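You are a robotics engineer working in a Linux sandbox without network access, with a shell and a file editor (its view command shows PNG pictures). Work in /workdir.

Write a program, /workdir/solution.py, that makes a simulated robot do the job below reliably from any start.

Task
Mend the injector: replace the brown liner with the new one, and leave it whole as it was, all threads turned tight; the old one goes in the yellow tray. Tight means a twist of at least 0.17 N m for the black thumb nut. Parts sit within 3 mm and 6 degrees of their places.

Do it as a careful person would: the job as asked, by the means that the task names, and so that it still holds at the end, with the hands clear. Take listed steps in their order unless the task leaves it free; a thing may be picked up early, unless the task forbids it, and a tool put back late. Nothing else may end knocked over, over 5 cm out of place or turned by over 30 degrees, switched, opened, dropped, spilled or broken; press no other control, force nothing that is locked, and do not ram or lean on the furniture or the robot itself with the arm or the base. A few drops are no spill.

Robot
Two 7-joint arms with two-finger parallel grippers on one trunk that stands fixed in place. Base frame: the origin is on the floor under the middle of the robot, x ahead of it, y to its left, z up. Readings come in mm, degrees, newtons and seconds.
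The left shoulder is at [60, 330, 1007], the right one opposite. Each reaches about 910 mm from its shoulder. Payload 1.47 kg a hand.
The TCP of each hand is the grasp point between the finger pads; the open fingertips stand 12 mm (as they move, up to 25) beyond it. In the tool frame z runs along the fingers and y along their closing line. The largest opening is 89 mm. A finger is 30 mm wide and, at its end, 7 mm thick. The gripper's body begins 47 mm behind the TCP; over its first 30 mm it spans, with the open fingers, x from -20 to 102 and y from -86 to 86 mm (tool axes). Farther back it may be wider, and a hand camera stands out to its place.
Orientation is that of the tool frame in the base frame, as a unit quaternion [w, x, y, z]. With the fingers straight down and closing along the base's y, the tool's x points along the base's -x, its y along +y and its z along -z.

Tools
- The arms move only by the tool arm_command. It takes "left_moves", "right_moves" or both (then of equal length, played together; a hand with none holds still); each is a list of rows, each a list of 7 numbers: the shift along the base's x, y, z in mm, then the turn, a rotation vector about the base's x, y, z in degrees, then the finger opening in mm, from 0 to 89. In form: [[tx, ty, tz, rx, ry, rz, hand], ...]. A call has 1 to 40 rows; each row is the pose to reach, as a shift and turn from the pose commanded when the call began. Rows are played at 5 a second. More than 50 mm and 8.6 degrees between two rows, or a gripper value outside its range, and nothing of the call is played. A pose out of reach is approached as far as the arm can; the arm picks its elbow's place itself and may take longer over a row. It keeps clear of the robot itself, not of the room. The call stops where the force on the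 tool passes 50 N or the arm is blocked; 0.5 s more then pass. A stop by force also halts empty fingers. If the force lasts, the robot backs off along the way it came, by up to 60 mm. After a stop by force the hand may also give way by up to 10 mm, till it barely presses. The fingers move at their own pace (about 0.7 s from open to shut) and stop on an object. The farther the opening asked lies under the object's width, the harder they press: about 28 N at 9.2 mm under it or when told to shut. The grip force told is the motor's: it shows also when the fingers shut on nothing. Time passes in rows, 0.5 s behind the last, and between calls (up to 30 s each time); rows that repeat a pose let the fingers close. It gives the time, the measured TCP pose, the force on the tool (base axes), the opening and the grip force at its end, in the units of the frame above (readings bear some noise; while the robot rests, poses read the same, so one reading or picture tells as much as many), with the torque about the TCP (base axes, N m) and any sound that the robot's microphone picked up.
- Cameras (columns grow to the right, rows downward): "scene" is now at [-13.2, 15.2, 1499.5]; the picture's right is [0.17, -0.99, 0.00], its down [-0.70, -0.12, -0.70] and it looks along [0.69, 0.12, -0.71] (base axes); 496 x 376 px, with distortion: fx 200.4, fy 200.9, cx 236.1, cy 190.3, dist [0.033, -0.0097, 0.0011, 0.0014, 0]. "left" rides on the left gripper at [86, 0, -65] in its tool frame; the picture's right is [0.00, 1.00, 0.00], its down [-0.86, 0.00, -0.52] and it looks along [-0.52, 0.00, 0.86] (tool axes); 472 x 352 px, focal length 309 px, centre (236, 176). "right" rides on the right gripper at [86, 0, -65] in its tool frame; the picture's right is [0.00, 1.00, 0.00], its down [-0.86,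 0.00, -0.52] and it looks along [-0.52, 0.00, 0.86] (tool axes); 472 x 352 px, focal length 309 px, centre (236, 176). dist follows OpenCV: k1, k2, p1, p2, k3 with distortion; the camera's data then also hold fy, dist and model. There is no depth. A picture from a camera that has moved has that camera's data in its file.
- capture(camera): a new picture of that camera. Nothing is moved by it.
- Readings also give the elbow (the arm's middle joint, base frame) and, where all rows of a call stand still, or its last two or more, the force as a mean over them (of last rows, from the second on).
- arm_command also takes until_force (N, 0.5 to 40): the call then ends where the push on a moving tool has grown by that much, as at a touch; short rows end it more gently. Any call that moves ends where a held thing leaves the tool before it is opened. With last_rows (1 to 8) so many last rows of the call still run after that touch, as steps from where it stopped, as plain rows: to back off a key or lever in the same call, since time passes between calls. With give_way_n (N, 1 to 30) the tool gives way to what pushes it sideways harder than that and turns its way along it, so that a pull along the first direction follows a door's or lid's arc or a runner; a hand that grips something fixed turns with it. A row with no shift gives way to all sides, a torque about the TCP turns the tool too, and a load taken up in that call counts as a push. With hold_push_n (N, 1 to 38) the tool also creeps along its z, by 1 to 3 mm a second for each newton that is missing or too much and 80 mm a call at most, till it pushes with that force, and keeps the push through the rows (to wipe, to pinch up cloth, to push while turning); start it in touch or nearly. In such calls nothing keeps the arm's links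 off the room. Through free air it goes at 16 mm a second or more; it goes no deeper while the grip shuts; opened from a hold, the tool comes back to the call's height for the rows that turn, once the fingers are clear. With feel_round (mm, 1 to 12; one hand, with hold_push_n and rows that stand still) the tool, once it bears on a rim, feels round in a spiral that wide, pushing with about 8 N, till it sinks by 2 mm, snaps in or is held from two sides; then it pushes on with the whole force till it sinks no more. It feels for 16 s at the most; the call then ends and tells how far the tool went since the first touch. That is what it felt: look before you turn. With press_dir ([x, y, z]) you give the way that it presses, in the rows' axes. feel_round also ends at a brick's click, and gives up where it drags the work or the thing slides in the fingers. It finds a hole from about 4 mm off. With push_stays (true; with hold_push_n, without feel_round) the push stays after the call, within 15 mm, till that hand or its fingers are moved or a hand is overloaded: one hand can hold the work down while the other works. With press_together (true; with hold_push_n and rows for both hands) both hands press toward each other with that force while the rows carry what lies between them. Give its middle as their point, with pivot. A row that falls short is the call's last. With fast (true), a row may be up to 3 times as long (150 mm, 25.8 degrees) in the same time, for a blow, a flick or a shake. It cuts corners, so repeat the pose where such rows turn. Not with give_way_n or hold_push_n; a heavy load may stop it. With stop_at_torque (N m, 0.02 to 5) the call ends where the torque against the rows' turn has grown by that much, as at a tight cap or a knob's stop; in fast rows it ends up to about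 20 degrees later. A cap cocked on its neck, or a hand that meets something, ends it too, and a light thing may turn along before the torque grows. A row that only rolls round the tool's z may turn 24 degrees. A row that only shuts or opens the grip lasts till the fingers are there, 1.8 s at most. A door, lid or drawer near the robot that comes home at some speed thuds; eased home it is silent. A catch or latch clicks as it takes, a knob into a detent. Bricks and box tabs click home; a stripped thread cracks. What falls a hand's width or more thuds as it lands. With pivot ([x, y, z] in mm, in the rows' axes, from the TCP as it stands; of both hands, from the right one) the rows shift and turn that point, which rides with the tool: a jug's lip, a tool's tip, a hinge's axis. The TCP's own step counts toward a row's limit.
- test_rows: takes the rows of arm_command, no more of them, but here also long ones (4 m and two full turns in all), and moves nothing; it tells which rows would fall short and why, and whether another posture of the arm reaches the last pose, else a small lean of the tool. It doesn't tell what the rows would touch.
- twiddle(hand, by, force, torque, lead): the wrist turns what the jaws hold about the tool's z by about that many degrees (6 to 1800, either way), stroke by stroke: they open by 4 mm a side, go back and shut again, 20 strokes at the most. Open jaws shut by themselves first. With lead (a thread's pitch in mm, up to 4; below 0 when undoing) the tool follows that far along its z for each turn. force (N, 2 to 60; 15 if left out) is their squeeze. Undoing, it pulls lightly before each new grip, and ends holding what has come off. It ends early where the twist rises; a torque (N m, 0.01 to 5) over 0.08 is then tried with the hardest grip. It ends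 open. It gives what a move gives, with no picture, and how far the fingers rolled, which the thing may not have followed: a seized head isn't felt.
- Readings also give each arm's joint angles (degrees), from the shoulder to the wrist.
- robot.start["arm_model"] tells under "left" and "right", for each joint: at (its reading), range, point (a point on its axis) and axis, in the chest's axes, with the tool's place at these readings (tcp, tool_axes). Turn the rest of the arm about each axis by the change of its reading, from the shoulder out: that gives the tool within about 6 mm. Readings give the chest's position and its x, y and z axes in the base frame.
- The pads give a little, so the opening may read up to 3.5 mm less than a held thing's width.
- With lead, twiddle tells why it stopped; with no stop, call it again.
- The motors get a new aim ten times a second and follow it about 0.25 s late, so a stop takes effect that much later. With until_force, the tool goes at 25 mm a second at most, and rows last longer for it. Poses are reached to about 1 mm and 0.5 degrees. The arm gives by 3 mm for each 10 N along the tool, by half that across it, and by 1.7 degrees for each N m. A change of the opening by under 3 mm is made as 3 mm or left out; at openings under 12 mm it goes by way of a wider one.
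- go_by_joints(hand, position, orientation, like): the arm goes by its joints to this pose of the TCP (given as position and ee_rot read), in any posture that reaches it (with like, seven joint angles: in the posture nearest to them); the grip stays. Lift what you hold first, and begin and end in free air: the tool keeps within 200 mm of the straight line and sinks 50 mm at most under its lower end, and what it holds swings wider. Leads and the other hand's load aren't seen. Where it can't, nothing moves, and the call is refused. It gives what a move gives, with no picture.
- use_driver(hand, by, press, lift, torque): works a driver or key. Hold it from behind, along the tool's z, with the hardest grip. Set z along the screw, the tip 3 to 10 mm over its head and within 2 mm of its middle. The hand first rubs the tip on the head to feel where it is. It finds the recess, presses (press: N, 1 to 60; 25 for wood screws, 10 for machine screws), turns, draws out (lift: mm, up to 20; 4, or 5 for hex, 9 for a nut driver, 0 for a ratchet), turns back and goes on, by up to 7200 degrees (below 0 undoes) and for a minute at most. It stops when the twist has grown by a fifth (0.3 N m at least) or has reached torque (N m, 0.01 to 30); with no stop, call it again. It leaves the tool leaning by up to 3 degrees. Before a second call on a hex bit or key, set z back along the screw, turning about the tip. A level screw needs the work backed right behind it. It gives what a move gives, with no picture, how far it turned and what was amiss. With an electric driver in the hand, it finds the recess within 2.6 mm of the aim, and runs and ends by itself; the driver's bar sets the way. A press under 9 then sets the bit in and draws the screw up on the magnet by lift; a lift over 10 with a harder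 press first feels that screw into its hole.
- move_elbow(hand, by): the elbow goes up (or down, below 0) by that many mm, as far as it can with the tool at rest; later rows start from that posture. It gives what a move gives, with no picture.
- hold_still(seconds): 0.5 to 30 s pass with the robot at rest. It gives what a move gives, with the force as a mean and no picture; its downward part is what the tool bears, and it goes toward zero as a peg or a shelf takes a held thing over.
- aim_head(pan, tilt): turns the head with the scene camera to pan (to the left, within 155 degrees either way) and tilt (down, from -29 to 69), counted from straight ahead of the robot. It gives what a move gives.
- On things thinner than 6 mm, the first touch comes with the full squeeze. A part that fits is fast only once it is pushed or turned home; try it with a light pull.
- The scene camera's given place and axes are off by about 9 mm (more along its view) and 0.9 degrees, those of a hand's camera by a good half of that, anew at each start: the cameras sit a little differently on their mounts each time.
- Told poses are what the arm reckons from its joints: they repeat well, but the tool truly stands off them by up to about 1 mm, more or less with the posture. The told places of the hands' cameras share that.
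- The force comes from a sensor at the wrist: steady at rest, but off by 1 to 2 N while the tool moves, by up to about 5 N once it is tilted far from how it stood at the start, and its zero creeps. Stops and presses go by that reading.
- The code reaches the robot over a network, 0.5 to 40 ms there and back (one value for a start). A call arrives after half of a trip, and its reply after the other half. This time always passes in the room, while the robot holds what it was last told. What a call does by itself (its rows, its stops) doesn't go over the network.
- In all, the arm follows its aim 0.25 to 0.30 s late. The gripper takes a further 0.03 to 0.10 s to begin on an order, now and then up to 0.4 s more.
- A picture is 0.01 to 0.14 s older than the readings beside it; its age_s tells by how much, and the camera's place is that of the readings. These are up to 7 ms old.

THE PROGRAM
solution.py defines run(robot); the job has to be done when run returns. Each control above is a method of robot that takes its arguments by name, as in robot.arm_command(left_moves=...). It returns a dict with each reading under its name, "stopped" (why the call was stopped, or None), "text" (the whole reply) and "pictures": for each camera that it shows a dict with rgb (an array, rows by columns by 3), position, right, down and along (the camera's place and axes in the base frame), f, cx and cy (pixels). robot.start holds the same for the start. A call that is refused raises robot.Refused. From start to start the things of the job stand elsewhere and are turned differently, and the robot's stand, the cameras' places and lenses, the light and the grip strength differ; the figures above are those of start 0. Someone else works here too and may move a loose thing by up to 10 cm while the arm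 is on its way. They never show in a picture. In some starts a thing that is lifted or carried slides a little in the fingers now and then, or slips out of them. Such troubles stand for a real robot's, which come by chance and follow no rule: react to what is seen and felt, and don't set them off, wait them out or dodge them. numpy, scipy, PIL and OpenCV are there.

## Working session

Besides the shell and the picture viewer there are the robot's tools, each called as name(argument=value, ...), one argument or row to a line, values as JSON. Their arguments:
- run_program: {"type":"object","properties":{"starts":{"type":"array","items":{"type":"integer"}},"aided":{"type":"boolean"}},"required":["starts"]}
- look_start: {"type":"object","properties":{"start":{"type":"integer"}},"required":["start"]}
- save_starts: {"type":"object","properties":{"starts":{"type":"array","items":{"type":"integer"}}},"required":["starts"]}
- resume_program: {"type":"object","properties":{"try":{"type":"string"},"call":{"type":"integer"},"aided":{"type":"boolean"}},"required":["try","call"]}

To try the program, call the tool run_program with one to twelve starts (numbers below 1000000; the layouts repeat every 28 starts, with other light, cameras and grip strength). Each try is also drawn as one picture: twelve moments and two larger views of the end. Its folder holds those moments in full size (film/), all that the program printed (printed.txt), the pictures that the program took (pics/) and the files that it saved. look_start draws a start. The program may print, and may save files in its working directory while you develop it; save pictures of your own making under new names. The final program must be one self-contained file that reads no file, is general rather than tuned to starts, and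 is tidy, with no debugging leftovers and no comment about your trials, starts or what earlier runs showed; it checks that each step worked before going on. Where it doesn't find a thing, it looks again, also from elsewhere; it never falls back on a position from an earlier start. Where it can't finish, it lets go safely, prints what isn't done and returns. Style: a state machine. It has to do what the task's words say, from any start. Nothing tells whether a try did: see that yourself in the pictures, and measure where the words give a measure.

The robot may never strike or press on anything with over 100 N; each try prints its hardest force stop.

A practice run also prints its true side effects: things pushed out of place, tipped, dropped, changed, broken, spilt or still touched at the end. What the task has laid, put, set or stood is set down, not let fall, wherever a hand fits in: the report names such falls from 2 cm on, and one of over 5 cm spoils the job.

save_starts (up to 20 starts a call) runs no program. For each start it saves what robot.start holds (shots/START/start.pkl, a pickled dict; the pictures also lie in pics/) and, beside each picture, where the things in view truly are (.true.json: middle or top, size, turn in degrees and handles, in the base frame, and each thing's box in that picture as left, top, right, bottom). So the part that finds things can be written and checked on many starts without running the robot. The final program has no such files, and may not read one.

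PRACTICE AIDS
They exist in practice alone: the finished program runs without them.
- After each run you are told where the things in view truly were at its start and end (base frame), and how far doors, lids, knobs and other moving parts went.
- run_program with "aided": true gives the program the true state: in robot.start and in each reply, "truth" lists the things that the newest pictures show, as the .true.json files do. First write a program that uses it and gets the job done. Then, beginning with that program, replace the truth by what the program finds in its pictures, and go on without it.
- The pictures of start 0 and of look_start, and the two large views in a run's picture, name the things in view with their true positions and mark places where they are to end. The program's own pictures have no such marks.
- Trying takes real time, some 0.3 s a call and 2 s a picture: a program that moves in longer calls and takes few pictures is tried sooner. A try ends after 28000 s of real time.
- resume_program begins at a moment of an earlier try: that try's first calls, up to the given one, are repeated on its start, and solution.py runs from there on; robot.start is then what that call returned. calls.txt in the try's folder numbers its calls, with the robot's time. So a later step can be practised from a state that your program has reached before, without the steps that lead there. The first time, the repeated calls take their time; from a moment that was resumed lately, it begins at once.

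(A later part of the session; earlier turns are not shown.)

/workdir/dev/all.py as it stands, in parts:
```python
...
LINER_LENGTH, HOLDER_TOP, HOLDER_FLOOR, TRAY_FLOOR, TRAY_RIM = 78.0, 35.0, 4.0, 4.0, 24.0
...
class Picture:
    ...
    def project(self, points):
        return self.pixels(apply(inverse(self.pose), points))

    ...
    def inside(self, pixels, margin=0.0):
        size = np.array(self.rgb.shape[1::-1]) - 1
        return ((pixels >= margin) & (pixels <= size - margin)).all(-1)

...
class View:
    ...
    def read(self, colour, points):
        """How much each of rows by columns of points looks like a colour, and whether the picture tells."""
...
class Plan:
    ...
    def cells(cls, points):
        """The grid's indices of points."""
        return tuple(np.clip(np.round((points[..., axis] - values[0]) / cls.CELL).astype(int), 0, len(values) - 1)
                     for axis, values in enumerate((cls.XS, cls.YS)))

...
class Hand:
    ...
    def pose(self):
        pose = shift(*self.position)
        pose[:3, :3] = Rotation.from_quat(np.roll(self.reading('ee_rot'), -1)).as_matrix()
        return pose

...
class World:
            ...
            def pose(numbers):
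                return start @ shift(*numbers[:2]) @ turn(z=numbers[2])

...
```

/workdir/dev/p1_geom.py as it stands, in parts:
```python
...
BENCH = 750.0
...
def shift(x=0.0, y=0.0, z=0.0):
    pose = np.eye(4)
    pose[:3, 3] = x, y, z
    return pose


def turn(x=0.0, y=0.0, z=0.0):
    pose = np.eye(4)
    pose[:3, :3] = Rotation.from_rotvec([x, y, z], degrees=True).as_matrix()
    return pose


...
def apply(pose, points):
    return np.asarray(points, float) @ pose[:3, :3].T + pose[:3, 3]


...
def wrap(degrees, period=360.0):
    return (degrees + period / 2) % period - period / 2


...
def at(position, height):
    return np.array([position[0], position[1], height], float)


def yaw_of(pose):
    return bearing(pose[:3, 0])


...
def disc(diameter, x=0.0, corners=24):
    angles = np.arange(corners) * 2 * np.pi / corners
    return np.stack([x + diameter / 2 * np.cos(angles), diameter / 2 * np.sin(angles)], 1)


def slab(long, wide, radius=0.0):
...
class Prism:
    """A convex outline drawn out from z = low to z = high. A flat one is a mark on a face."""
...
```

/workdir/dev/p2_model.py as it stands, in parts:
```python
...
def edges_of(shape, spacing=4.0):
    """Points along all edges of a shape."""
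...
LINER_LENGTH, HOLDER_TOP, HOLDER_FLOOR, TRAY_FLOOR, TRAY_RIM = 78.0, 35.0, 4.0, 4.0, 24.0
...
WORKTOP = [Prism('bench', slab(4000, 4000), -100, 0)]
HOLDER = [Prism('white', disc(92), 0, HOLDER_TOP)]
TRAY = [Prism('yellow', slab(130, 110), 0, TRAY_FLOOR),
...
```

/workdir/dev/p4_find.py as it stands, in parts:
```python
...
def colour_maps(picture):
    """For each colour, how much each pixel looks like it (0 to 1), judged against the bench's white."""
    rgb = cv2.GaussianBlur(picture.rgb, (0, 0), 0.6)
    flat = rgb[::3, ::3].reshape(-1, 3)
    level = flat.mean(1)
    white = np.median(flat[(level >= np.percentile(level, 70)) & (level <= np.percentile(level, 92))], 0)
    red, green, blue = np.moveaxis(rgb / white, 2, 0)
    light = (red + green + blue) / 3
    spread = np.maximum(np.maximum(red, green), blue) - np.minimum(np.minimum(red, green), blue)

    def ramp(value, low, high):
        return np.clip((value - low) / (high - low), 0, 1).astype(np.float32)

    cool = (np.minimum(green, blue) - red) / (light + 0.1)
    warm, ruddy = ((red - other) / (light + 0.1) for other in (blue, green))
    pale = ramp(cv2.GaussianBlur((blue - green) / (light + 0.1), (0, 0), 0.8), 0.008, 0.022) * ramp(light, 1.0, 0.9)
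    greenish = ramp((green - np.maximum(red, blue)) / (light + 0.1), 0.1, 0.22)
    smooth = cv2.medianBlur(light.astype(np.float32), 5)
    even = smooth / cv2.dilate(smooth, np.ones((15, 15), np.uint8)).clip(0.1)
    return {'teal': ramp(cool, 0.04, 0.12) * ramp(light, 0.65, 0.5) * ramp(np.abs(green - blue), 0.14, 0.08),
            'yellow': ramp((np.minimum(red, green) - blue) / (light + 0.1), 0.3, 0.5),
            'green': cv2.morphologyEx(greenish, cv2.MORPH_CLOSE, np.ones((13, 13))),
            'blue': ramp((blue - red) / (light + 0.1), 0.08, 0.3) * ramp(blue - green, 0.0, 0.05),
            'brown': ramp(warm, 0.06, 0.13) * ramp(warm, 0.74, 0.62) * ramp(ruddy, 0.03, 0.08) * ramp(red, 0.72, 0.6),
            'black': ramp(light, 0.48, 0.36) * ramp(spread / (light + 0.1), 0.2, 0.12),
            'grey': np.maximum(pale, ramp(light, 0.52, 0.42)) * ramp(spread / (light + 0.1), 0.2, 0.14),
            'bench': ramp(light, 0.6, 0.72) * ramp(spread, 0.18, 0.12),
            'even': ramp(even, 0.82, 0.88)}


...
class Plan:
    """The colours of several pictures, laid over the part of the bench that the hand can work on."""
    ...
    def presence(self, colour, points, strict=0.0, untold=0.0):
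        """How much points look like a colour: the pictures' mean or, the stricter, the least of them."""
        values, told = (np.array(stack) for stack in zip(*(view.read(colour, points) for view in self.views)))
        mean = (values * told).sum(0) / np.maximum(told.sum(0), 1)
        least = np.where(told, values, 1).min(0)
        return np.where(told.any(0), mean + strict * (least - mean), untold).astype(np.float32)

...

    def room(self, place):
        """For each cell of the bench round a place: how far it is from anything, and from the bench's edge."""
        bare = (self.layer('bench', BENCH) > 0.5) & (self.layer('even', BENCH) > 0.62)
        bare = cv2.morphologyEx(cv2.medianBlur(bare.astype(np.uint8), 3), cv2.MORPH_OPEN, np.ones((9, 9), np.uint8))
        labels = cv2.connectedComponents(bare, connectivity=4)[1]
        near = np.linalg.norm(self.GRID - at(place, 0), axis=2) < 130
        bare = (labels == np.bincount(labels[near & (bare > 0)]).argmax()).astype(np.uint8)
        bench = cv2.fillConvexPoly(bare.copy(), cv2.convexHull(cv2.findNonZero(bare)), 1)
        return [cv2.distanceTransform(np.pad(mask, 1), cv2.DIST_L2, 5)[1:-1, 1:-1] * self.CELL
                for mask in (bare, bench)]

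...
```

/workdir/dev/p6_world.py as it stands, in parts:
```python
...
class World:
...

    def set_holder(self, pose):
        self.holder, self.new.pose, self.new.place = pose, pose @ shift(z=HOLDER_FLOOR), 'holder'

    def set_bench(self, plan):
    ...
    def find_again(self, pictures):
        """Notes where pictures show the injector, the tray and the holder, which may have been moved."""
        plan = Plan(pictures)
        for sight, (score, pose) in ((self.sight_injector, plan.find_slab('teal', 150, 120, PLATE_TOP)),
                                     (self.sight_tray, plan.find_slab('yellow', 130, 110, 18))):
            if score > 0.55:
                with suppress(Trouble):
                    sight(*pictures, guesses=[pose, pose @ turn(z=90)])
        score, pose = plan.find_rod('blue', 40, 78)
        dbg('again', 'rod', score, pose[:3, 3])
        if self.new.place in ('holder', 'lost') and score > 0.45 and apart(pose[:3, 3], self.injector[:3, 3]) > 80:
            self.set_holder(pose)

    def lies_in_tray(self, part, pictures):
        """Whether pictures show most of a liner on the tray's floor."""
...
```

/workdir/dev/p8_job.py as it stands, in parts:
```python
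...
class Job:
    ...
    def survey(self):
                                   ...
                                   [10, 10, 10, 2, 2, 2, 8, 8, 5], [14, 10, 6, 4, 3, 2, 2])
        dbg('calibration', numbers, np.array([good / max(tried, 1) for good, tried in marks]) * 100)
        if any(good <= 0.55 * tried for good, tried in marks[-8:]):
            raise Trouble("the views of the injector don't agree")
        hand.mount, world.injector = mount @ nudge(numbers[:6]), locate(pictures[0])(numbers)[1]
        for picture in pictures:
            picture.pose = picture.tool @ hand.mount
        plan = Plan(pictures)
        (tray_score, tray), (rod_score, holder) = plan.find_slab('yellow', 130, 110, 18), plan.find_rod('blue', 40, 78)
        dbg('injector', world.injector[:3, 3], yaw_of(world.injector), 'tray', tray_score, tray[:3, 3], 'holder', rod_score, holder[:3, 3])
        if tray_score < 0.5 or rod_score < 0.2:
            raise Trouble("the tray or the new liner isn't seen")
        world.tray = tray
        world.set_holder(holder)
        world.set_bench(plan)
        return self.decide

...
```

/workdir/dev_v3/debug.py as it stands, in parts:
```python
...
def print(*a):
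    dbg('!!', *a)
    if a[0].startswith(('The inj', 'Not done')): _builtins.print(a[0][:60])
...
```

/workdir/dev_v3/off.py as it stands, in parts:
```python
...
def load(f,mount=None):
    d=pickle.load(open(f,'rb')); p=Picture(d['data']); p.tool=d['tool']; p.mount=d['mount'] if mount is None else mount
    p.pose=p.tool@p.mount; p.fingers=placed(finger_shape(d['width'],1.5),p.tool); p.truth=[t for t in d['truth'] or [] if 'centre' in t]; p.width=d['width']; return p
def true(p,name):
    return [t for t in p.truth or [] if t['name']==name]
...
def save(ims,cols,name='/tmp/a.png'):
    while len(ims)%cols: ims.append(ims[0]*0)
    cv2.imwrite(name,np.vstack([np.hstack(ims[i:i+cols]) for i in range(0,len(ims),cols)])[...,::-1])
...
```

```bash
cd /workdir/dev; mkdir -p ../dev_v3f; cp p[1-8]_*.py ../dev_v3f/; cat t_plan.py t_why.py off.py t_see.py t_all.sh sum.sh; ls; nproc
```

```text
exec(open('/workdir/dev/off.py').read())
dbg=lambda *a:None
class R: pass
def setup(s,run='017'):
    r=R(); r.start=pickle.load(open(f'/workdir/shots/{s}/start.pkl','rb')); r.test_rows=lambda **k: {'text':'every row is in reach'}
    h=Hand(r,'left'); w=World(h)
    ck=pickle.load(open(sorted(glob.glob(f'/workdir/runs/{run}_start{s}/ck*.pkl'))[0],'rb'))
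    vars(w).update(ck['world']); w.set_holder(w.holder); h.reply=ck['reply']
    return h,w,Planner(h,w)
def settle(part,pose):
    t=tilt_of(pose)
    if part.reversible and t>90: pose=part.turned_over(pose); t=180-t
    rest=min(part.rests,key=lambda r:abs(r-t)-part.rests[r])
    ax=np.cross(UP,pose[:3,2]); ax=ax/max(length(ax),1e-9); m=apply(pose,part.middle)
    pose=shift(*m)@turn(*(ax*(rest-t)))@shift(*-m)@pose
    return shift(z=BENCH-apply(pose,corners_of(part.shape))[:,2].min())@pose,rest
def cycle(h,w,pl,part,pose,plain):
    out=''
    for k in range(6):
        g=pl.grasp(part,pose,plain)
        if not g:
            part.pose=pose; g=pl.bar_grasp(part) if part is w.head else None
            if not g: return out+' NOGRASP',None
            slant=np.degrees(np.arctan(pose[2,2]/pose[2,1])); out+=' BAR(x%.0f z%.0f)'%(apply(inverse(pose),g[0])[0],g[0][2]-BENCH-24.7); pose=pose@shift(z=5)@turn(x=slant)@shift(z=-5); out+='t%.0f'%tilt_of(pose)
            g=(*g,g[2],False)
        pos,yaw,pitch,lean,stands=g
        if part.reversible and (stance(pos,yaw,lean)@inverse(stance(pos,yaw,pitch))@pose)[2,2]<0: pose=part.turned_over(pose)
        part.place,part.pose,part.lean='hand',inverse(stance(pos,yaw,pitch))@pose,lean; part.square=stands and (part is w.new or plain and not pitch)
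        out+=' %.0f>%.0f'%(pitch,lean)
        try:
            if part is w.old: return out+(' ok' if pl.discarding(part) else ' NOTRAY'),None
            if part is w.new and stands: pl.fitting_yaw(part); return out+' ok',None
            c=pl.parking(part)
        except Trouble as e: return out+' NOPLACE',None
        pose,rest=settle(part,stance(*c)@part.pose); part.place,part.pose='astray',pose
        if rest==0: return out+' ok',pose
    return out+' LOOP',None
if __name__=='__main__':
  for s in map(int,sys.argv[1:]):
    h,w,pl=setup(s); rng=np.random.default_rng(s); t0=time.time()
    if s in(14,20,24): w.injector=shift(*(-30*heading(bearing(w.injector[:3,3]-h.shoulder))))@w.injector
    print('start',s,end=': ')
    for part in w.parts:
        if part is w.new: w.old.place='tray'
        keep=part.place,part.pose
        out,pose=cycle(h,w,pl,part,w.pose_of(part),True); print(out,end=';')
        part.place,part.pose=('bench',pose) if pose is not None else keep
    print(' %.0fs'%(time.time()-t0))
    for part,tilts in((w.head,(101,0)),(w.nuts[0],(90,180,49)),(w.ring,(90,)),(w.new,(90,)),(w.old,(90,))):
      keep=part.place,part.pose
      for tilt in tilts:
        res=[]; t0=time.time()
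        while len(res)<4:
            pose=turn(z=rng.uniform(0,360))@turn(y=tilt)@turn(z=90); c=apply(pose,corners_of(part.shape))
            pose=shift(*(w.injector[:3,3]+rng.normal(size=3)*[70,110,0]-at(c.mean(0),c[:,2].min())))@pose
            pts=apply(pose,edges_of(part.shape)); part.place,part.pose='astray' if tilt else 'bench',pose
            if distance_to(w.scene(part),pts).min()<1 or w.room[Plan.cells(pts)].min()<1: continue
            out,_=cycle(h,w,pl,part,pose,not tilt)
            if 'ok' not in out: out+='(r%.0f d%.0f)'%(apart(pose[:3,3],h.shoulder),distance_to(w.scene(part),pts).min())
            res.append(out)
        print('  ',part.name[4:9],tilt,' |'.join(res),'%.0fs'%(time.time()-t0),flush=True)
      part.place,part.pose=keep
exec(open('/workdir/dev/t_plan.py').read().split("if __name__")[0])
from collections import Counter
def why(h,w,pl,part,pose):
    got={}
    orig=pl.possible
    def spy(choices,obs):
        got['c'],got['o']=choices,obs; return iter(())
    pl.possible=spy; pl.grasp(part,pose,False); pl.possible=orig
    obs=got['o']; out=[]
    for merit,pos,yaw,pitch,lean,stands in sorted(got['c'],key=lambda c:(c[2],c[3])):
        tool=stance(pos,yaw,pitch); r=''
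        if h.slack(stance(pos+35*UP,yaw,pitch))<=3: r='reach'
        else:
            for rise in (0,12,35,60):
                t=stance(pos+rise*UP,yaw,pitch); P=apply(t,obs.gripper_points)
                if (obs.back+0.5*(P[:,2]-BENCH)-P[:,0]).min()<0.2: r='back'; break
                hit=[(pr.colour,g.colour) for pr,ps in obs.scene for g in obs.gripper if min(distance_to([(pr,ps)],apply(t,edges_of([g],10))).min(),distance_to([(g,t)],apply(ps,edges_of([pr]))).min())<0.2]
                if hit: r='%s/%s@%d'%(*hit[0],rise); break
        out.append((round(yaw-h.mid_yaw(pos)),int(pitch),r))
    return list(dict.fromkeys(out))
if __name__=='__main__':
  for s in map(int,sys.argv[1:]):
    h,w,pl=setup(s); rng=np.random.default_rng(s)
    if s in(14,20,24): w.injector=shift(*(-30*heading(bearing(w.injector[:3,3]-h.shoulder))))@w.injector
    print('start',s,'back',w.back,'inj',w.injector[:3,3])
    for part in w.parts[:4]:
        out,pose=cycle(h,w,pl,part,w.pose_of(part),True); part.place,part.pose='bench',pose
    for part,tilt in((w.head,101),(w.nuts[0],90),(w.ring,90),(w.old,90)):
      keep=part.place,part.pose; n=0
      while n<6:
            pose=turn(z=rng.uniform(0,360))@turn(y=tilt)@turn(z=90); c=apply(pose,corners_of(part.shape))
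            pose=shift(*(w.injector[:3,3]+rng.normal(size=3)*[70,110,0]-at(c.mean(0),c[:,2].min())))@pose
            pts=apply(pose,edges_of(part.shape)); part.place,part.pose='astray',pose
            if distance_to(w.scene(part),pts).min()<1 or w.room[Plan.cells(pts)].min()<1: continue
            n+=1
            if not pl.grasp(part,pose,False): print('  ',part.name[4:9],pose[:2,3].round(),'r%.0f d%.0f'%(apart(pose[:3,3],h.shoulder),distance_to(w.scene(part),pts).min()),why(h,w,pl,part,pose),flush=True)
      part.place,part.pose=keep
def dbg(*a): print(*a)
import pickle,glob,sys,time
for f in('p1_geom','p2_model','p3_fit','p4_find','p5_hand','p6_world','p7_plan','p8_job'): exec(open(f'/workdir/dev/{f}.py').read())
np.set_printoptions(precision=2,suppress=True,linewidth=170)
def load(f,mount=None):
    d=pickle.load(open(f,'rb')); p=Picture(d['data']); p.tool=d['tool']; p.mount=d['mount'] if mount is None else mount
    p.pose=p.tool@p.mount; p.fingers=placed(finger_shape(d['width'],1.5),p.tool); p.truth=[t for t in d['truth'] or [] if 'centre' in t]; p.width=d['width']; return p
def true(p,name):
    return [t for t in p.truth or [] if t['name']==name]
def draw(p,scene,sc=3,crop=None):
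    im=cv2.resize(p.rgb.astype('u1'),None,fx=sc,fy=sc,interpolation=cv2.INTER_CUBIC)
    for pr,pose in scene:
        eye=apply(inverse(pose),p.pose[:3,3]); pts,_=pr.silhouette(eye,1.5)
        top=np.vstack([np.linspace(a,b,max(2,int(length(a-b)/2))) for a,b in zip(pr.outline,np.roll(pr.outline,1,0))])
        pts=np.vstack([pts,np.c_[top,np.full(len(top),pr.high)]])
        for u,v in (p.project(apply(pose,pts))+0.5)*sc-0.5: cv2.circle(im,(int(round(u)),int(round(v))),1 if sc>4 else 0,(255,0,255),-1)
    if crop: im=im[crop[1]*sc:crop[3]*sc,crop[0]*sc:crop[2]*sc]
    return im
def save(ims,cols,name='/tmp/a.png'):
    while len(ims)%cols: ims.append(ims[0]*0)
    cv2.imwrite(name,np.vstack([np.hstack(ims[i:i+cols]) for i in range(0,len(ims),cols)])[...,::-1])
WHOLE=BODY+moved(HEAD,0,76)+moved(NUT,45,86)+moved(NUT,-45,86)
exec(open('/workdir/dev/off.py').read())
# t_see.py run:v[:name] ... crops round the true part in four pictures ending at v
ims=[]
for a in sys.argv[1:]:
    run,v,*n=a.split(':'); v=int(v); name=n[0] if n else 'injector head'
    ps=[load(f'/workdir/runs/{run}/v{k:03d}.pkl') for k in range(v-3,v+1)]
    ts=[t for p in ps for t in true(p,name)]; t=ts[-1]; print(run,v,t['centre'],'yaw',t['yaw'],'tilt',t['tilt'])
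    for p in ps:
        c=np.clip(p.project(np.array(t['centre'],float)),0,[471,351]); x,y=int(c[0]),int(c[1])
        ims.append(cv2.resize(np.pad(p.rgb.astype('u1'),((120,120),(120,120),(0,0)))[y:y+240,x:x+240],None,fx=1.2,fy=1.2,interpolation=cv2.INTER_CUBIC))
save(ims,4)
export OMP_NUM_THREADS=1; n=$(nproc); for j in $(seq 0 $((n-1))); do timeout 560 python3 t_all.py "$1" $j $n > /tmp/ta$j.txt 2>&1 & done; wait; cat /tmp/ta[0-9]*.txt | sort -k2 -n
#!/bin/bash
# sum.sh RUN [starts] : drops, finds and troubles of each start
r=$1; shift
for d in $(if [ $# = 0 ]; then ls -d /workdir/runs/${r}_start*; else for s in $@; do echo /workdir/runs/${r}_start$s; done; fi); do echo "${d##*start}: $(grep 'found\|!!' $d/log.txt | sed 's/^\[\([0-9]*\) [0-9]*s v\([0-9]*\)\]/\1v\2/; s/the //g; s/it slipped out of fingers/slip/; s/!! //; s/found //; s/\.[0-9]*//g; s/  */ /g' | cut -c1-70 | tr '\n' '|')"; done
all.py
base.py
build.sh
debug.py
mont.py
off.py
ortho.py
p1_geom.py
p2_model.py
p3_fit.py
p4_find.py
p5_hand.py
p6_world.py
p7_plan.py
p8_job.py
sum.sh
t_again.py
t_again2.py
t_all.py
t_all.sh
t_cal.py
t_case.py
t_dims.py
t_drop.py
t_ends.py
t_ep.py
t_head.py
t_ident.py
t_lean.py
t_lean2.py
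t_model.py
t_park.py
t_plan.py
t_room.py
t_see.py
t_specks.py
t_tray.py
t_tray2.py
t_why.py
t_x.py
x_bar.py
x_bar2.py
x_calib.py
x_drop.py
x_loose.py
x_move.py
2
```

```bash
cd /workdir; python3 - <<'E'
import json,glob
for s in (0,1,3,8,26):
    for f in glob.glob(f'shots/{s}/pics/*scene*.true.json'):
        d=json.load(open(f))
        d=d if isinstance(d,list) else d.get('things',d)
        for t in d:
            if any(k in t['name'] for k in ('holder','new liner','injector body','tray')): print(s,{k:v for k,v in t.items() if k not in ('box',)})
E
```

```text
0 {'name': 'injector body', 'centre': [670.0, 250.0, 799.0], 'size': [150.0, 120.0, 99.0], 'yaw': -100.0, 'tilt': 0, 'foot_top_z': [750.0, 849.0]}
0 {'name': 'new liner', 'centre': [742.0, 424.0, 793.0], 'size': [6.0, 6.0, 78.0], 'yaw': -76.0, 'tilt': 0, 'foot_top_z': [754.0, 832.0]}
0 {'name': 'yellow tray', 'centre': [714.0, 18.0, 762.0], 'size': [110.0, 130.0, 24.0], 'yaw': -89.0, 'tilt': 0, 'foot_top_z': [750.0, 774.0]}
0 {'name': 'liner holder', 'centre': [742.0, 424.0, 767.0], 'size': [70.0, 60.0, 35.0], 'yaw': -76.0, 'tilt': 0, 'foot_top_z': [750.0, 785.0]}
1 {'name': 'injector body', 'centre': [589.0, 226.0, 799.0], 'size': [150.0, 120.0, 99.0], 'yaw': -63.0, 'tilt': 0, 'foot_top_z': [750.0, 849.0]}
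1 {'name': 'new liner', 'centre': [634.0, 410.0, 793.0], 'size': [6.0, 6.0, 78.0], 'yaw': -107.0, 'tilt': 0, 'foot_top_z': [754.0, 832.0]}
1 {'name': 'yellow tray', 'centre': [609.0, -14.0, 762.0], 'size': [110.0, 130.0, 24.0], 'yaw': -54.0, 'tilt': 0, 'foot_top_z': [750.0, 774.0]}
1 {'name': 'liner holder', 'centre': [634.0, 410.0, 767.0], 'size': [70.0, 60.0, 35.0], 'yaw': -107.0, 'tilt': 0, 'foot_top_z': [750.0, 785.0]}
3 {'name': 'injector body', 'centre': [567.0, 80.0, 799.0], 'size': [150.0, 120.0, 99.0], 'yaw': -83.0, 'tilt': 0, 'foot_top_z': [750.0, 849.0]}
3 {'name': 'new liner', 'centre': [683.0, 311.0, 793.0], 'size': [6.0, 6.0, 78.0], 'yaw': -95.0, 'tilt': 0, 'foot_top_z': [754.0, 832.0]}
3 {'name': 'liner holder', 'centre': [683.0, 311.0, 767.0], 'size': [70.0, 60.0, 35.0], 'yaw': -95.0, 'tilt': 0, 'foot_top_z': [750.0, 785.0]}
3 {'name': 'yellow tray', 'centre': [643.0, -135.0, 762.0], 'size': [110.0, 130.0, 24.0], 'yaw': -94.0, 'tilt': 0, 'foot_top_z': [750.0, 774.0]}
8 {'name': 'injector body', 'centre': [549.0, 195.0, 799.0], 'size': [150.0, 120.0, 99.0], 'yaw': -63.0, 'tilt': 0, 'foot_top_z': [750.0, 849.0]}
8 {'name': 'new liner', 'centre': [640.0, 364.0, 793.0], 'size': [6.0, 6.0, 78.0], 'yaw': -101.0, 'tilt': 0, 'foot_top_z': [754.0, 832.0]}
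8 {'name': 'yellow tray', 'centre': [614.0, -70.0, 762.0], 'size': [110.0, 130.0, 24.0], 'yaw': -100.0, 'tilt': 0, 'foot_top_z': [750.0, 774.0]}
8 {'name': 'liner holder', 'centre': [640.0, 364.0, 767.0], 'size': [70.0, 60.0, 35.0], 'yaw': -101.0, 'tilt': 0, 'foot_top_z': [750.0, 785.0]}
26 {'name': 'injector body', 'centre': [636.0, 210.0, 799.0], 'size': [150.0, 120.0, 99.0], 'yaw': -47.0, 'tilt': 0, 'foot_top_z': [750.0, 849.0]}
26 {'name': 'new liner', 'centre': [627.0, 372.0, 793.0], 'size': [6.0, 6.0, 78.0], 'yaw': -99.0, 'tilt': 0, 'foot_top_z': [754.0, 832.0]}
26 {'name': 'yellow tray', 'centre': [577.0, -82.0, 762.0], 'size': [110.0, 130.0, 24.0], 'yaw': -93.0, 'tilt': 0, 'foot_top_z': [750.0, 774.0]}
26 {'name': 'liner holder', 'centre': [627.0, 372.0, 767.0], 'size': [70.0, 60.0, 35.0], 'yaw': -99.0, 'tilt': 0, 'foot_top_z': [750.0, 785.0]}
```

```bash
cd /workdir/dev; cat > t_hold.py <<'E'
exec(open('/workdir/dev/off.py').read())
dbg=lambda *a:None
ims=[]
for s in (1,3,8,26,12,17):
    d=f'/workdir/runs/031_start{s}/'
    ck=pickle.load(open(sorted(glob.glob(d+'ck*.pkl'))[0],'rb'))
    ps=[load(d+f'v{k:03d}.pkl',ck['hand']['mount']) for k in range(11)]
    H=ck['world']['holder']; n=0
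    for p in ps:
        c=p.project(H[:3,3]+[0,0,20])
        if p.inside(c,10) and n<6:
            x,y=int(c[0]),int(c[1]); n+=1
            ims.append(cv2.resize(np.pad(p.rgb.astype('u1'),((80,80),(80,80),(0,0)))[y:y+160,x:x+160],None,fx=1.2,fy=1.2,interpolation=cv2.INTER_CUBIC))
    while n<6: ims.append(ims[0]*0); n+=1
save(ims,6)
E
python3 t_hold.py
```

```text
(no output)
```

View /tmp/a.png

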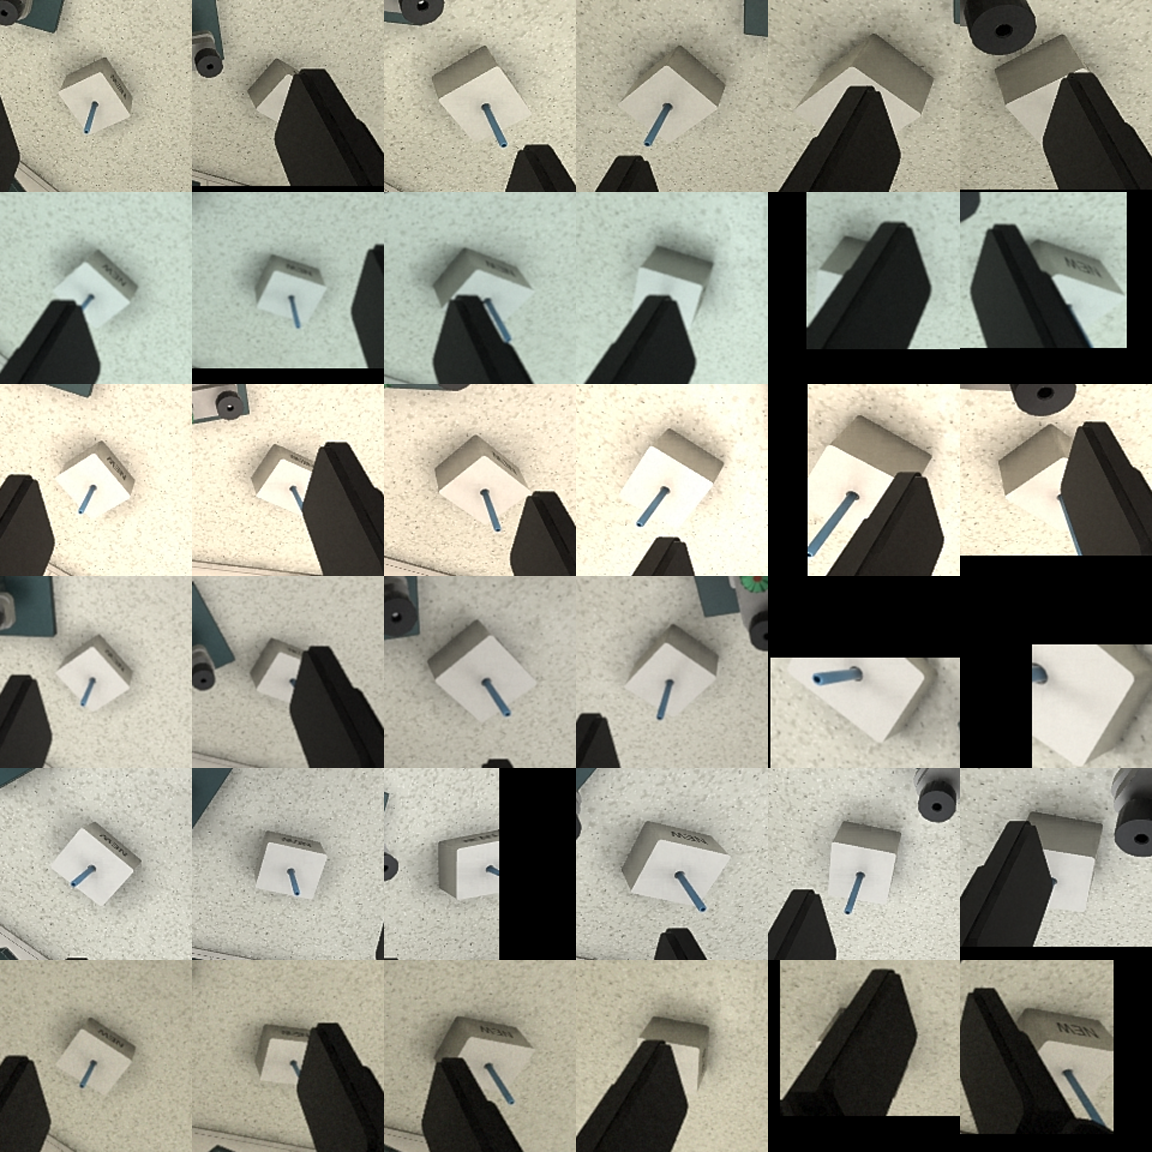

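```bash
cd /workdir/dev; python3 - <<'E'
import re
def sub(f,a,b):
    s=open(f).read(); assert s.count(a)==1,(f,a,s.count(a)); open(f,'w').write(s.replace(a,b))
sub('p2_model.py' if 'HOLDER = ' in open('p2_model.py').read() else 'p1_geom.py',"HOLDER = [Prism('white', disc(92), 0, HOLDER_TOP)]","HOLDER = [Prism('white', slab(72, 62, 4), 0, HOLDER_TOP)]")
sub('p4_find.py',"""            'even': ramp(even, 0.82, 0.88)}""","""            'even': ramp(even, 0.82, 0.88),
            'light': ramp(light, 0.5, 1.1)}""")
sub('p4_find.py',"""    def room(self, place):""","""    def find_block(self, place, long, wide, height):
        \"\"\"The pose on the bench of a pale block that stands about at a place. Its top is lighter than its sides.\"\"\"
        poses = np.array([shift(*at(place + [x, y, 0], BENCH)) @ turn(z=yaw)
                          for x, y, yaw in product((-2, 0, 2), (-2, 0, 2), range(0, 180, 2))])
        rims = [edges_of([Prism('white', slab(long + grow, wide + grow), height, height)]) for grow in (-5, 5)]
        inner, outer = (self.presence('light', np.array([apply(pose, rim) for pose in poses]), untold=0.7).mean(1)
                        for rim in rims)
        return poses[np.argmax(inner - outer)]

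    def room(self, place):""")
E
cat > t_hold.py <<'E'
exec(open('/workdir/dev/off.py').read())
dbg=lambda *a:None
for d in sorted(glob.glob('/workdir/runs/0[23][0123]_start*/'))[:60]:
    cks=sorted(glob.glob(d+'ck*.pkl'))
    if not cks: continue
    ck=pickle.load(open(cks[0],'rb'))
    try: ps=[load(d+f'v{k:03d}.pkl',ck['hand']['mount']) for k in range(11)]
    except Exception: continue
    ts=[t for p in ps for t in true(p,'liner holder')]
    if not ts: continue
    H=ck['world']['holder']; out=[]
    for sel in (ps,ps[3:7]):
        t0=time.time(); pose=Plan(sel).find_block(H[:3,3],70,60,35)
        out.append('%3.0f %s'%(wrap(yaw_of(pose)-ts[0]['yaw'],180),(pose[:2,3]-ts[0]['centre'][:2]).round()))
    print(d[14:],out,(H[:2,3]-ts[0]['centre'][:2]).round(),'%.1f'%(time.time()-t0))
E
python3 t_hold.py
```

```text
020_start29/ ['  1 [0. 0.]', ' -1 [-2.  0.]'] [0. 0.] 0.3
020_start31/ ['  1 [1. 1.]', '  1 [ 1. -1.]'] [3. 1.] 0.2
020_start32/ [' -1 [0. 1.]', ' -1 [0. 1.]'] [0. 1.] 0.3
020_start34/ ['  1 [0. 0.]', ' -1 [0. 0.]'] [0. 0.] 0.3
020_start35/ [' -1 [0. 0.]', ' -1 [0. 0.]'] [0. 0.] 0.3
020_start36/ ['  1 [0. 0.]', '  1 [0. 0.]'] [0. 0.] 0.3
020_start38/ ['  1 [-2.  0.]', '  1 [-2.  0.]'] [-2.  0.] 0.3
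020_start40/ [' -1 [1. 0.]', ' -1 [1. 0.]'] [1. 0.] 0.3
020_start41/ ['  0 [0. 0.]', '  0 [0. 0.]'] [0. 0.] 0.3
020_start43/ ['  0 [-1.  0.]', '  0 [-1.  0.]'] [-1.  0.] 0.3
020_start46/ [' -1 [0. 0.]', '  1 [0. 0.]'] [2. 0.] 0.3
020_start47/ ['  0 [1. 1.]', '  0 [1. 1.]'] [1. 1.] 0.3
022_start56/ ['  0 [0. 0.]', '  0 [0. 0.]'] [0. 0.] 0.2
022_start58/ ['  0 [1. 0.]', '  0 [1. 0.]'] [1. 0.] 0.3
022_start59/ ['  1 [1. 1.]', ' -1 [-1.  1.]'] [1. 1.] 0.3
022_start61/ ['  0 [ 1. -1.]', ' -2 [ 1. -1.]'] [ 1. -1.] 0.2
022_start63/ [' -1 [2. 0.]', ' -1 [ 2. -2.]'] [2. 0.] 0.3
022_start65/ ['  0 [0. 0.]', ' -2 [0. 0.]'] [0. 0.] 0.3
022_start67/ ['  0 [-1. -1.]', '  0 [-1. -1.]'] [ 1. -1.] 0.3
022_start69/ ['  0 [0. 0.]', '  0 [0. 0.]'] [0. 0.] 0.3
022_start70/ ['  0 [ 0. -1.]', '  0 [ 0. -1.]'] [ 0. -1.] 0.3
022_start75/ ['  0 [ 1. -1.]', '  0 [-1. -1.]'] [ 1. -1.] 0.2
022_start77/ [' -1 [-1. -1.]', '  1 [-1. -1.]'] [-1. -1.] 0.3
022_start81/ ['  1 [0. 0.]', '  1 [0. 0.]'] [0. 0.] 0.3
023_start61/ ['  0 [-1.  1.]', '  0 [-1.  1.]'] [1. 1.] 0.3
023_start63/ [' -1 [ 2. -2.]', ' -1 [ 2. -2.]'] [ 2. -2.] 0.3
023_start65/ ['  0 [ 0. -2.]', '  0 [ 0. -2.]'] [2. 0.] 0.3
023_start70/ ['  0 [ 0. -1.]', '  0 [ 0. -1.]'] [ 0. -1.] 0.3
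023_start84/ ['  2 [0. 0.]', ' -2 [0. 0.]'] [0. 0.] 0.3
023_start86/ ['  0 [1. 0.]', '  0 [1. 0.]'] [1. 0.] 0.3
023_start87/ ['  1 [-1.  1.]', '  1 [-1.  1.]'] [1. 1.] 0.3
023_start90/ ['  1 [-2.  0.]', ' -1 [-2.  0.]'] [-2.  0.] 0.3
023_start92/ ['  1 [0. 0.]', '  1 [0. 0.]'] [0. 0.] 0.2
023_start94/ ['  1 [0. 0.]', '  1 [0. 0.]'] [0. 0.] 0.3
023_start97/ ['  0 [0. 0.]', '  0 [0. 0.]'] [0. 0.] 0.3
023_start99/ ['  0 [-1.  0.]', '  2 [-1.  0.]'] [-1.  0.] 0.3
031_start1/ ['  1 [0. 0.]', '  1 [0. 0.]'] [0. 0.] 0.3
031_start10/ ['  1 [0. 0.]', '  1 [2. 0.]'] [ 0. -2.] 0.3
031_start12/ [' -1 [1. 0.]', ' -1 [1. 0.]'] [1. 0.] 0.3
031_start15/ ['  0 [-1.  0.]', '  0 [-1.  0.]'] [-1.  0.] 0.2
031_start17/ ['  1 [1. 0.]', '  1 [-1.  0.]'] [1. 0.] 0.2
031_start19/ ['  0 [-1. -1.]', '  0 [-1.  1.]'] [-1. -1.] 0.3
031_start21/ ['  1 [ 1. -1.]', '  1 [ 1. -1.]'] [1. 1.] 0.3
031_start26/ [' -1 [1. 0.]', '  1 [-1.  0.]'] [-1.  0.] 0.3
031_start3/ ['  1 [-1. -1.]', '  1 [-1. -1.]'] [-1. -1.] 0.3
031_start4/ [' -1 [0. 1.]', ' -1 [0. 1.]'] [0. 1.] 0.3
031_start7/ [' -1 [ 2. -2.]', ' -1 [ 2. -2.]'] [2. 0.] 0.2
```

```bash
cd /workdir/dev; python3 - <<'E'
def sub(f,a,b):
    s=open(f).read(); assert s.count(a)==1,(f,a,s.count(a)); open(f,'w').write(s.replace(a,b))
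sub('p6_world.py',"""            self.set_holder(pose)

    def lies""","""            self.set_holder(plan, pose)

    def lies""")
sub('p6_world.py',"""    def set_holder(self, pose):
        self.holder, self.new.pose, self.new.place = pose, pose @ shift(z=HOLDER_FLOOR), 'holder'
""","""    def set_holder(self, plan, rod):
        self.holder = plan.find_block(rod[:3, 3], 70, 60, HOLDER_TOP)
        self.new.pose, self.new.place = rod @ shift(z=HOLDER_FLOOR), 'holder'
""")
sub('p8_job.py',"world.set_holder(holder)","world.set_holder(plan, rod)")
sub('p8_job.py',"(rod_score, holder) = plan","(rod_score, rod) = plan")
sub('p8_job.py',"'holder', rod_score, holder[:3, 3])","'holder', rod_score, rod[:3, 3])")
E
python3 - <<'E'
import cv2,glob,numpy as np
ims=[cv2.imread(glob.glob(f'/workdir/shots/{s}/pics/*scene*.png')[0])[40:260,60:420] for s in (4,1,17,19,20,9)]
ims=[cv2.resize(i,None,fx=1.5,fy=1.5,interpolation=cv2.INTER_CUBIC) for i in ims]
cv2.imwrite('/tmp/a.png',np.vstack([np.hstack(ims[:2]),np.hstack(ims[2:4]),np.hstack(ims[4:])]))
E
python3 - <<'E'
import json,glob,pickle
for s in (4,1):
    for f in glob.glob(f'/workdir/shots/{s}/pics/*scene*.true.json'):
        d=json.load(open(f)); d=d if isinstance(d,list) else d.get('things',d)
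        print(s,[(t['name'],t.get('centre'),t.get('size')) for t in d if not any(k in t['name'] for k in ('nut','liner','injector','ring'))])
E
```

```text
4 [('split scrap', None, [104.0, 124.0]), ('yellow tray', [629.0, -180.0, 762.0], [110.0, 130.0, 24.0])]
1 [('split scrap', None, [104.0, 124.0]), ('yellow tray', [609.0, -14.0, 762.0], [110.0, 130.0, 24.0]), ('headspace cap', [855.0, -60.0, 821.0], [21.0, 22.0, 11.0]), ('headspace cap', [863.0, -112.0, 821.0], [21.0, 22.0, 11.0]), ('headspace cap', [855.0, -164.0, 821.0], [21.0, 22.0, 11.0]), ('headspace vial', [855.0, -60.0, 787.0], [22.0, 22.0, 74.0]), ('headspace vial', [863.0, -112.0, 787.0], [22.0, 22.0, 74.0]), ('headspace vial', [855.0, -164.0, 787.0], [22.0, 22.0, 74.0]), ('vial cap', [854.0, 0.0, 782.0], [12.0, 12.0, 7.0]), ('sample vial', [854.0, 0.0, 768.0], [12.0, 12.0, 31.0])]
```

View /tmp/a.png

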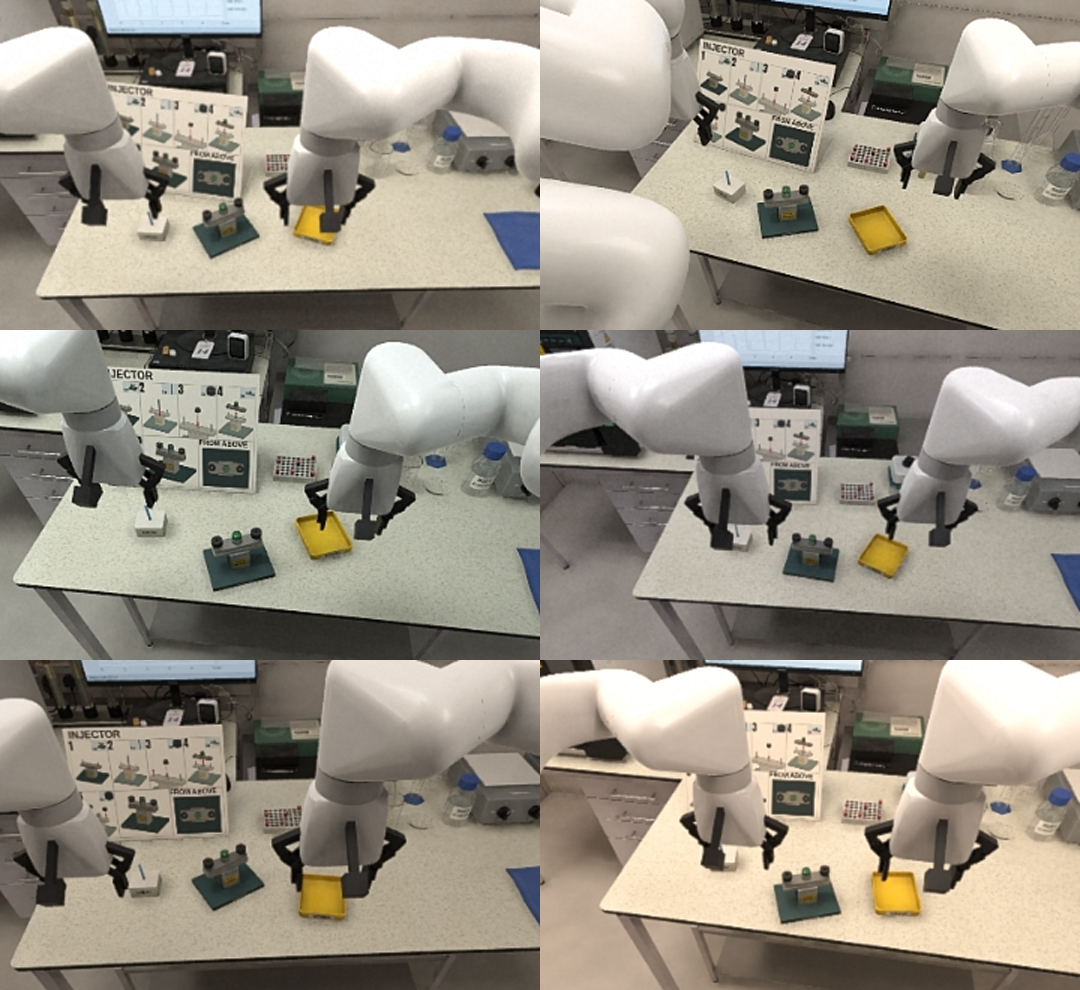

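```bash
cd /workdir/dev; cat > t_back.py <<'E'
exec(open('/workdir/dev/off.py').read())
from scipy.ndimage import percentile_filter
ims=[]
for d in sorted(glob.glob('/workdir/runs/031_start*/')):
    ck=pickle.load(open(sorted(glob.glob(d+'ck*.pkl'))[0],'rb')); w=ck['world']
    bare=w['room']>0; im=np.repeat((bare*160+40).astype('u1')[...,None],3,2)
    ext=(bare*Plan.XS[:,None]).max(0)
    line=percentile_filter(np.maximum(ext,w['back']),10,size=101)
    for j,y in enumerate(Plan.YS):
        im[Plan.cells(np.array([w['back'],y]))]=(255,0,0); im[Plan.cells(np.array([line[j],y]))]=(0,255,0)
    ims.append(im[::-1,::-1][:,40:500].copy())
ims=[cv2.resize(i,None,fx=0.8,fy=0.8,interpolation=cv2.INTER_AREA) for i in ims]
save(ims,3)
E
python3 t_back.py
```

```text
(no output)
```

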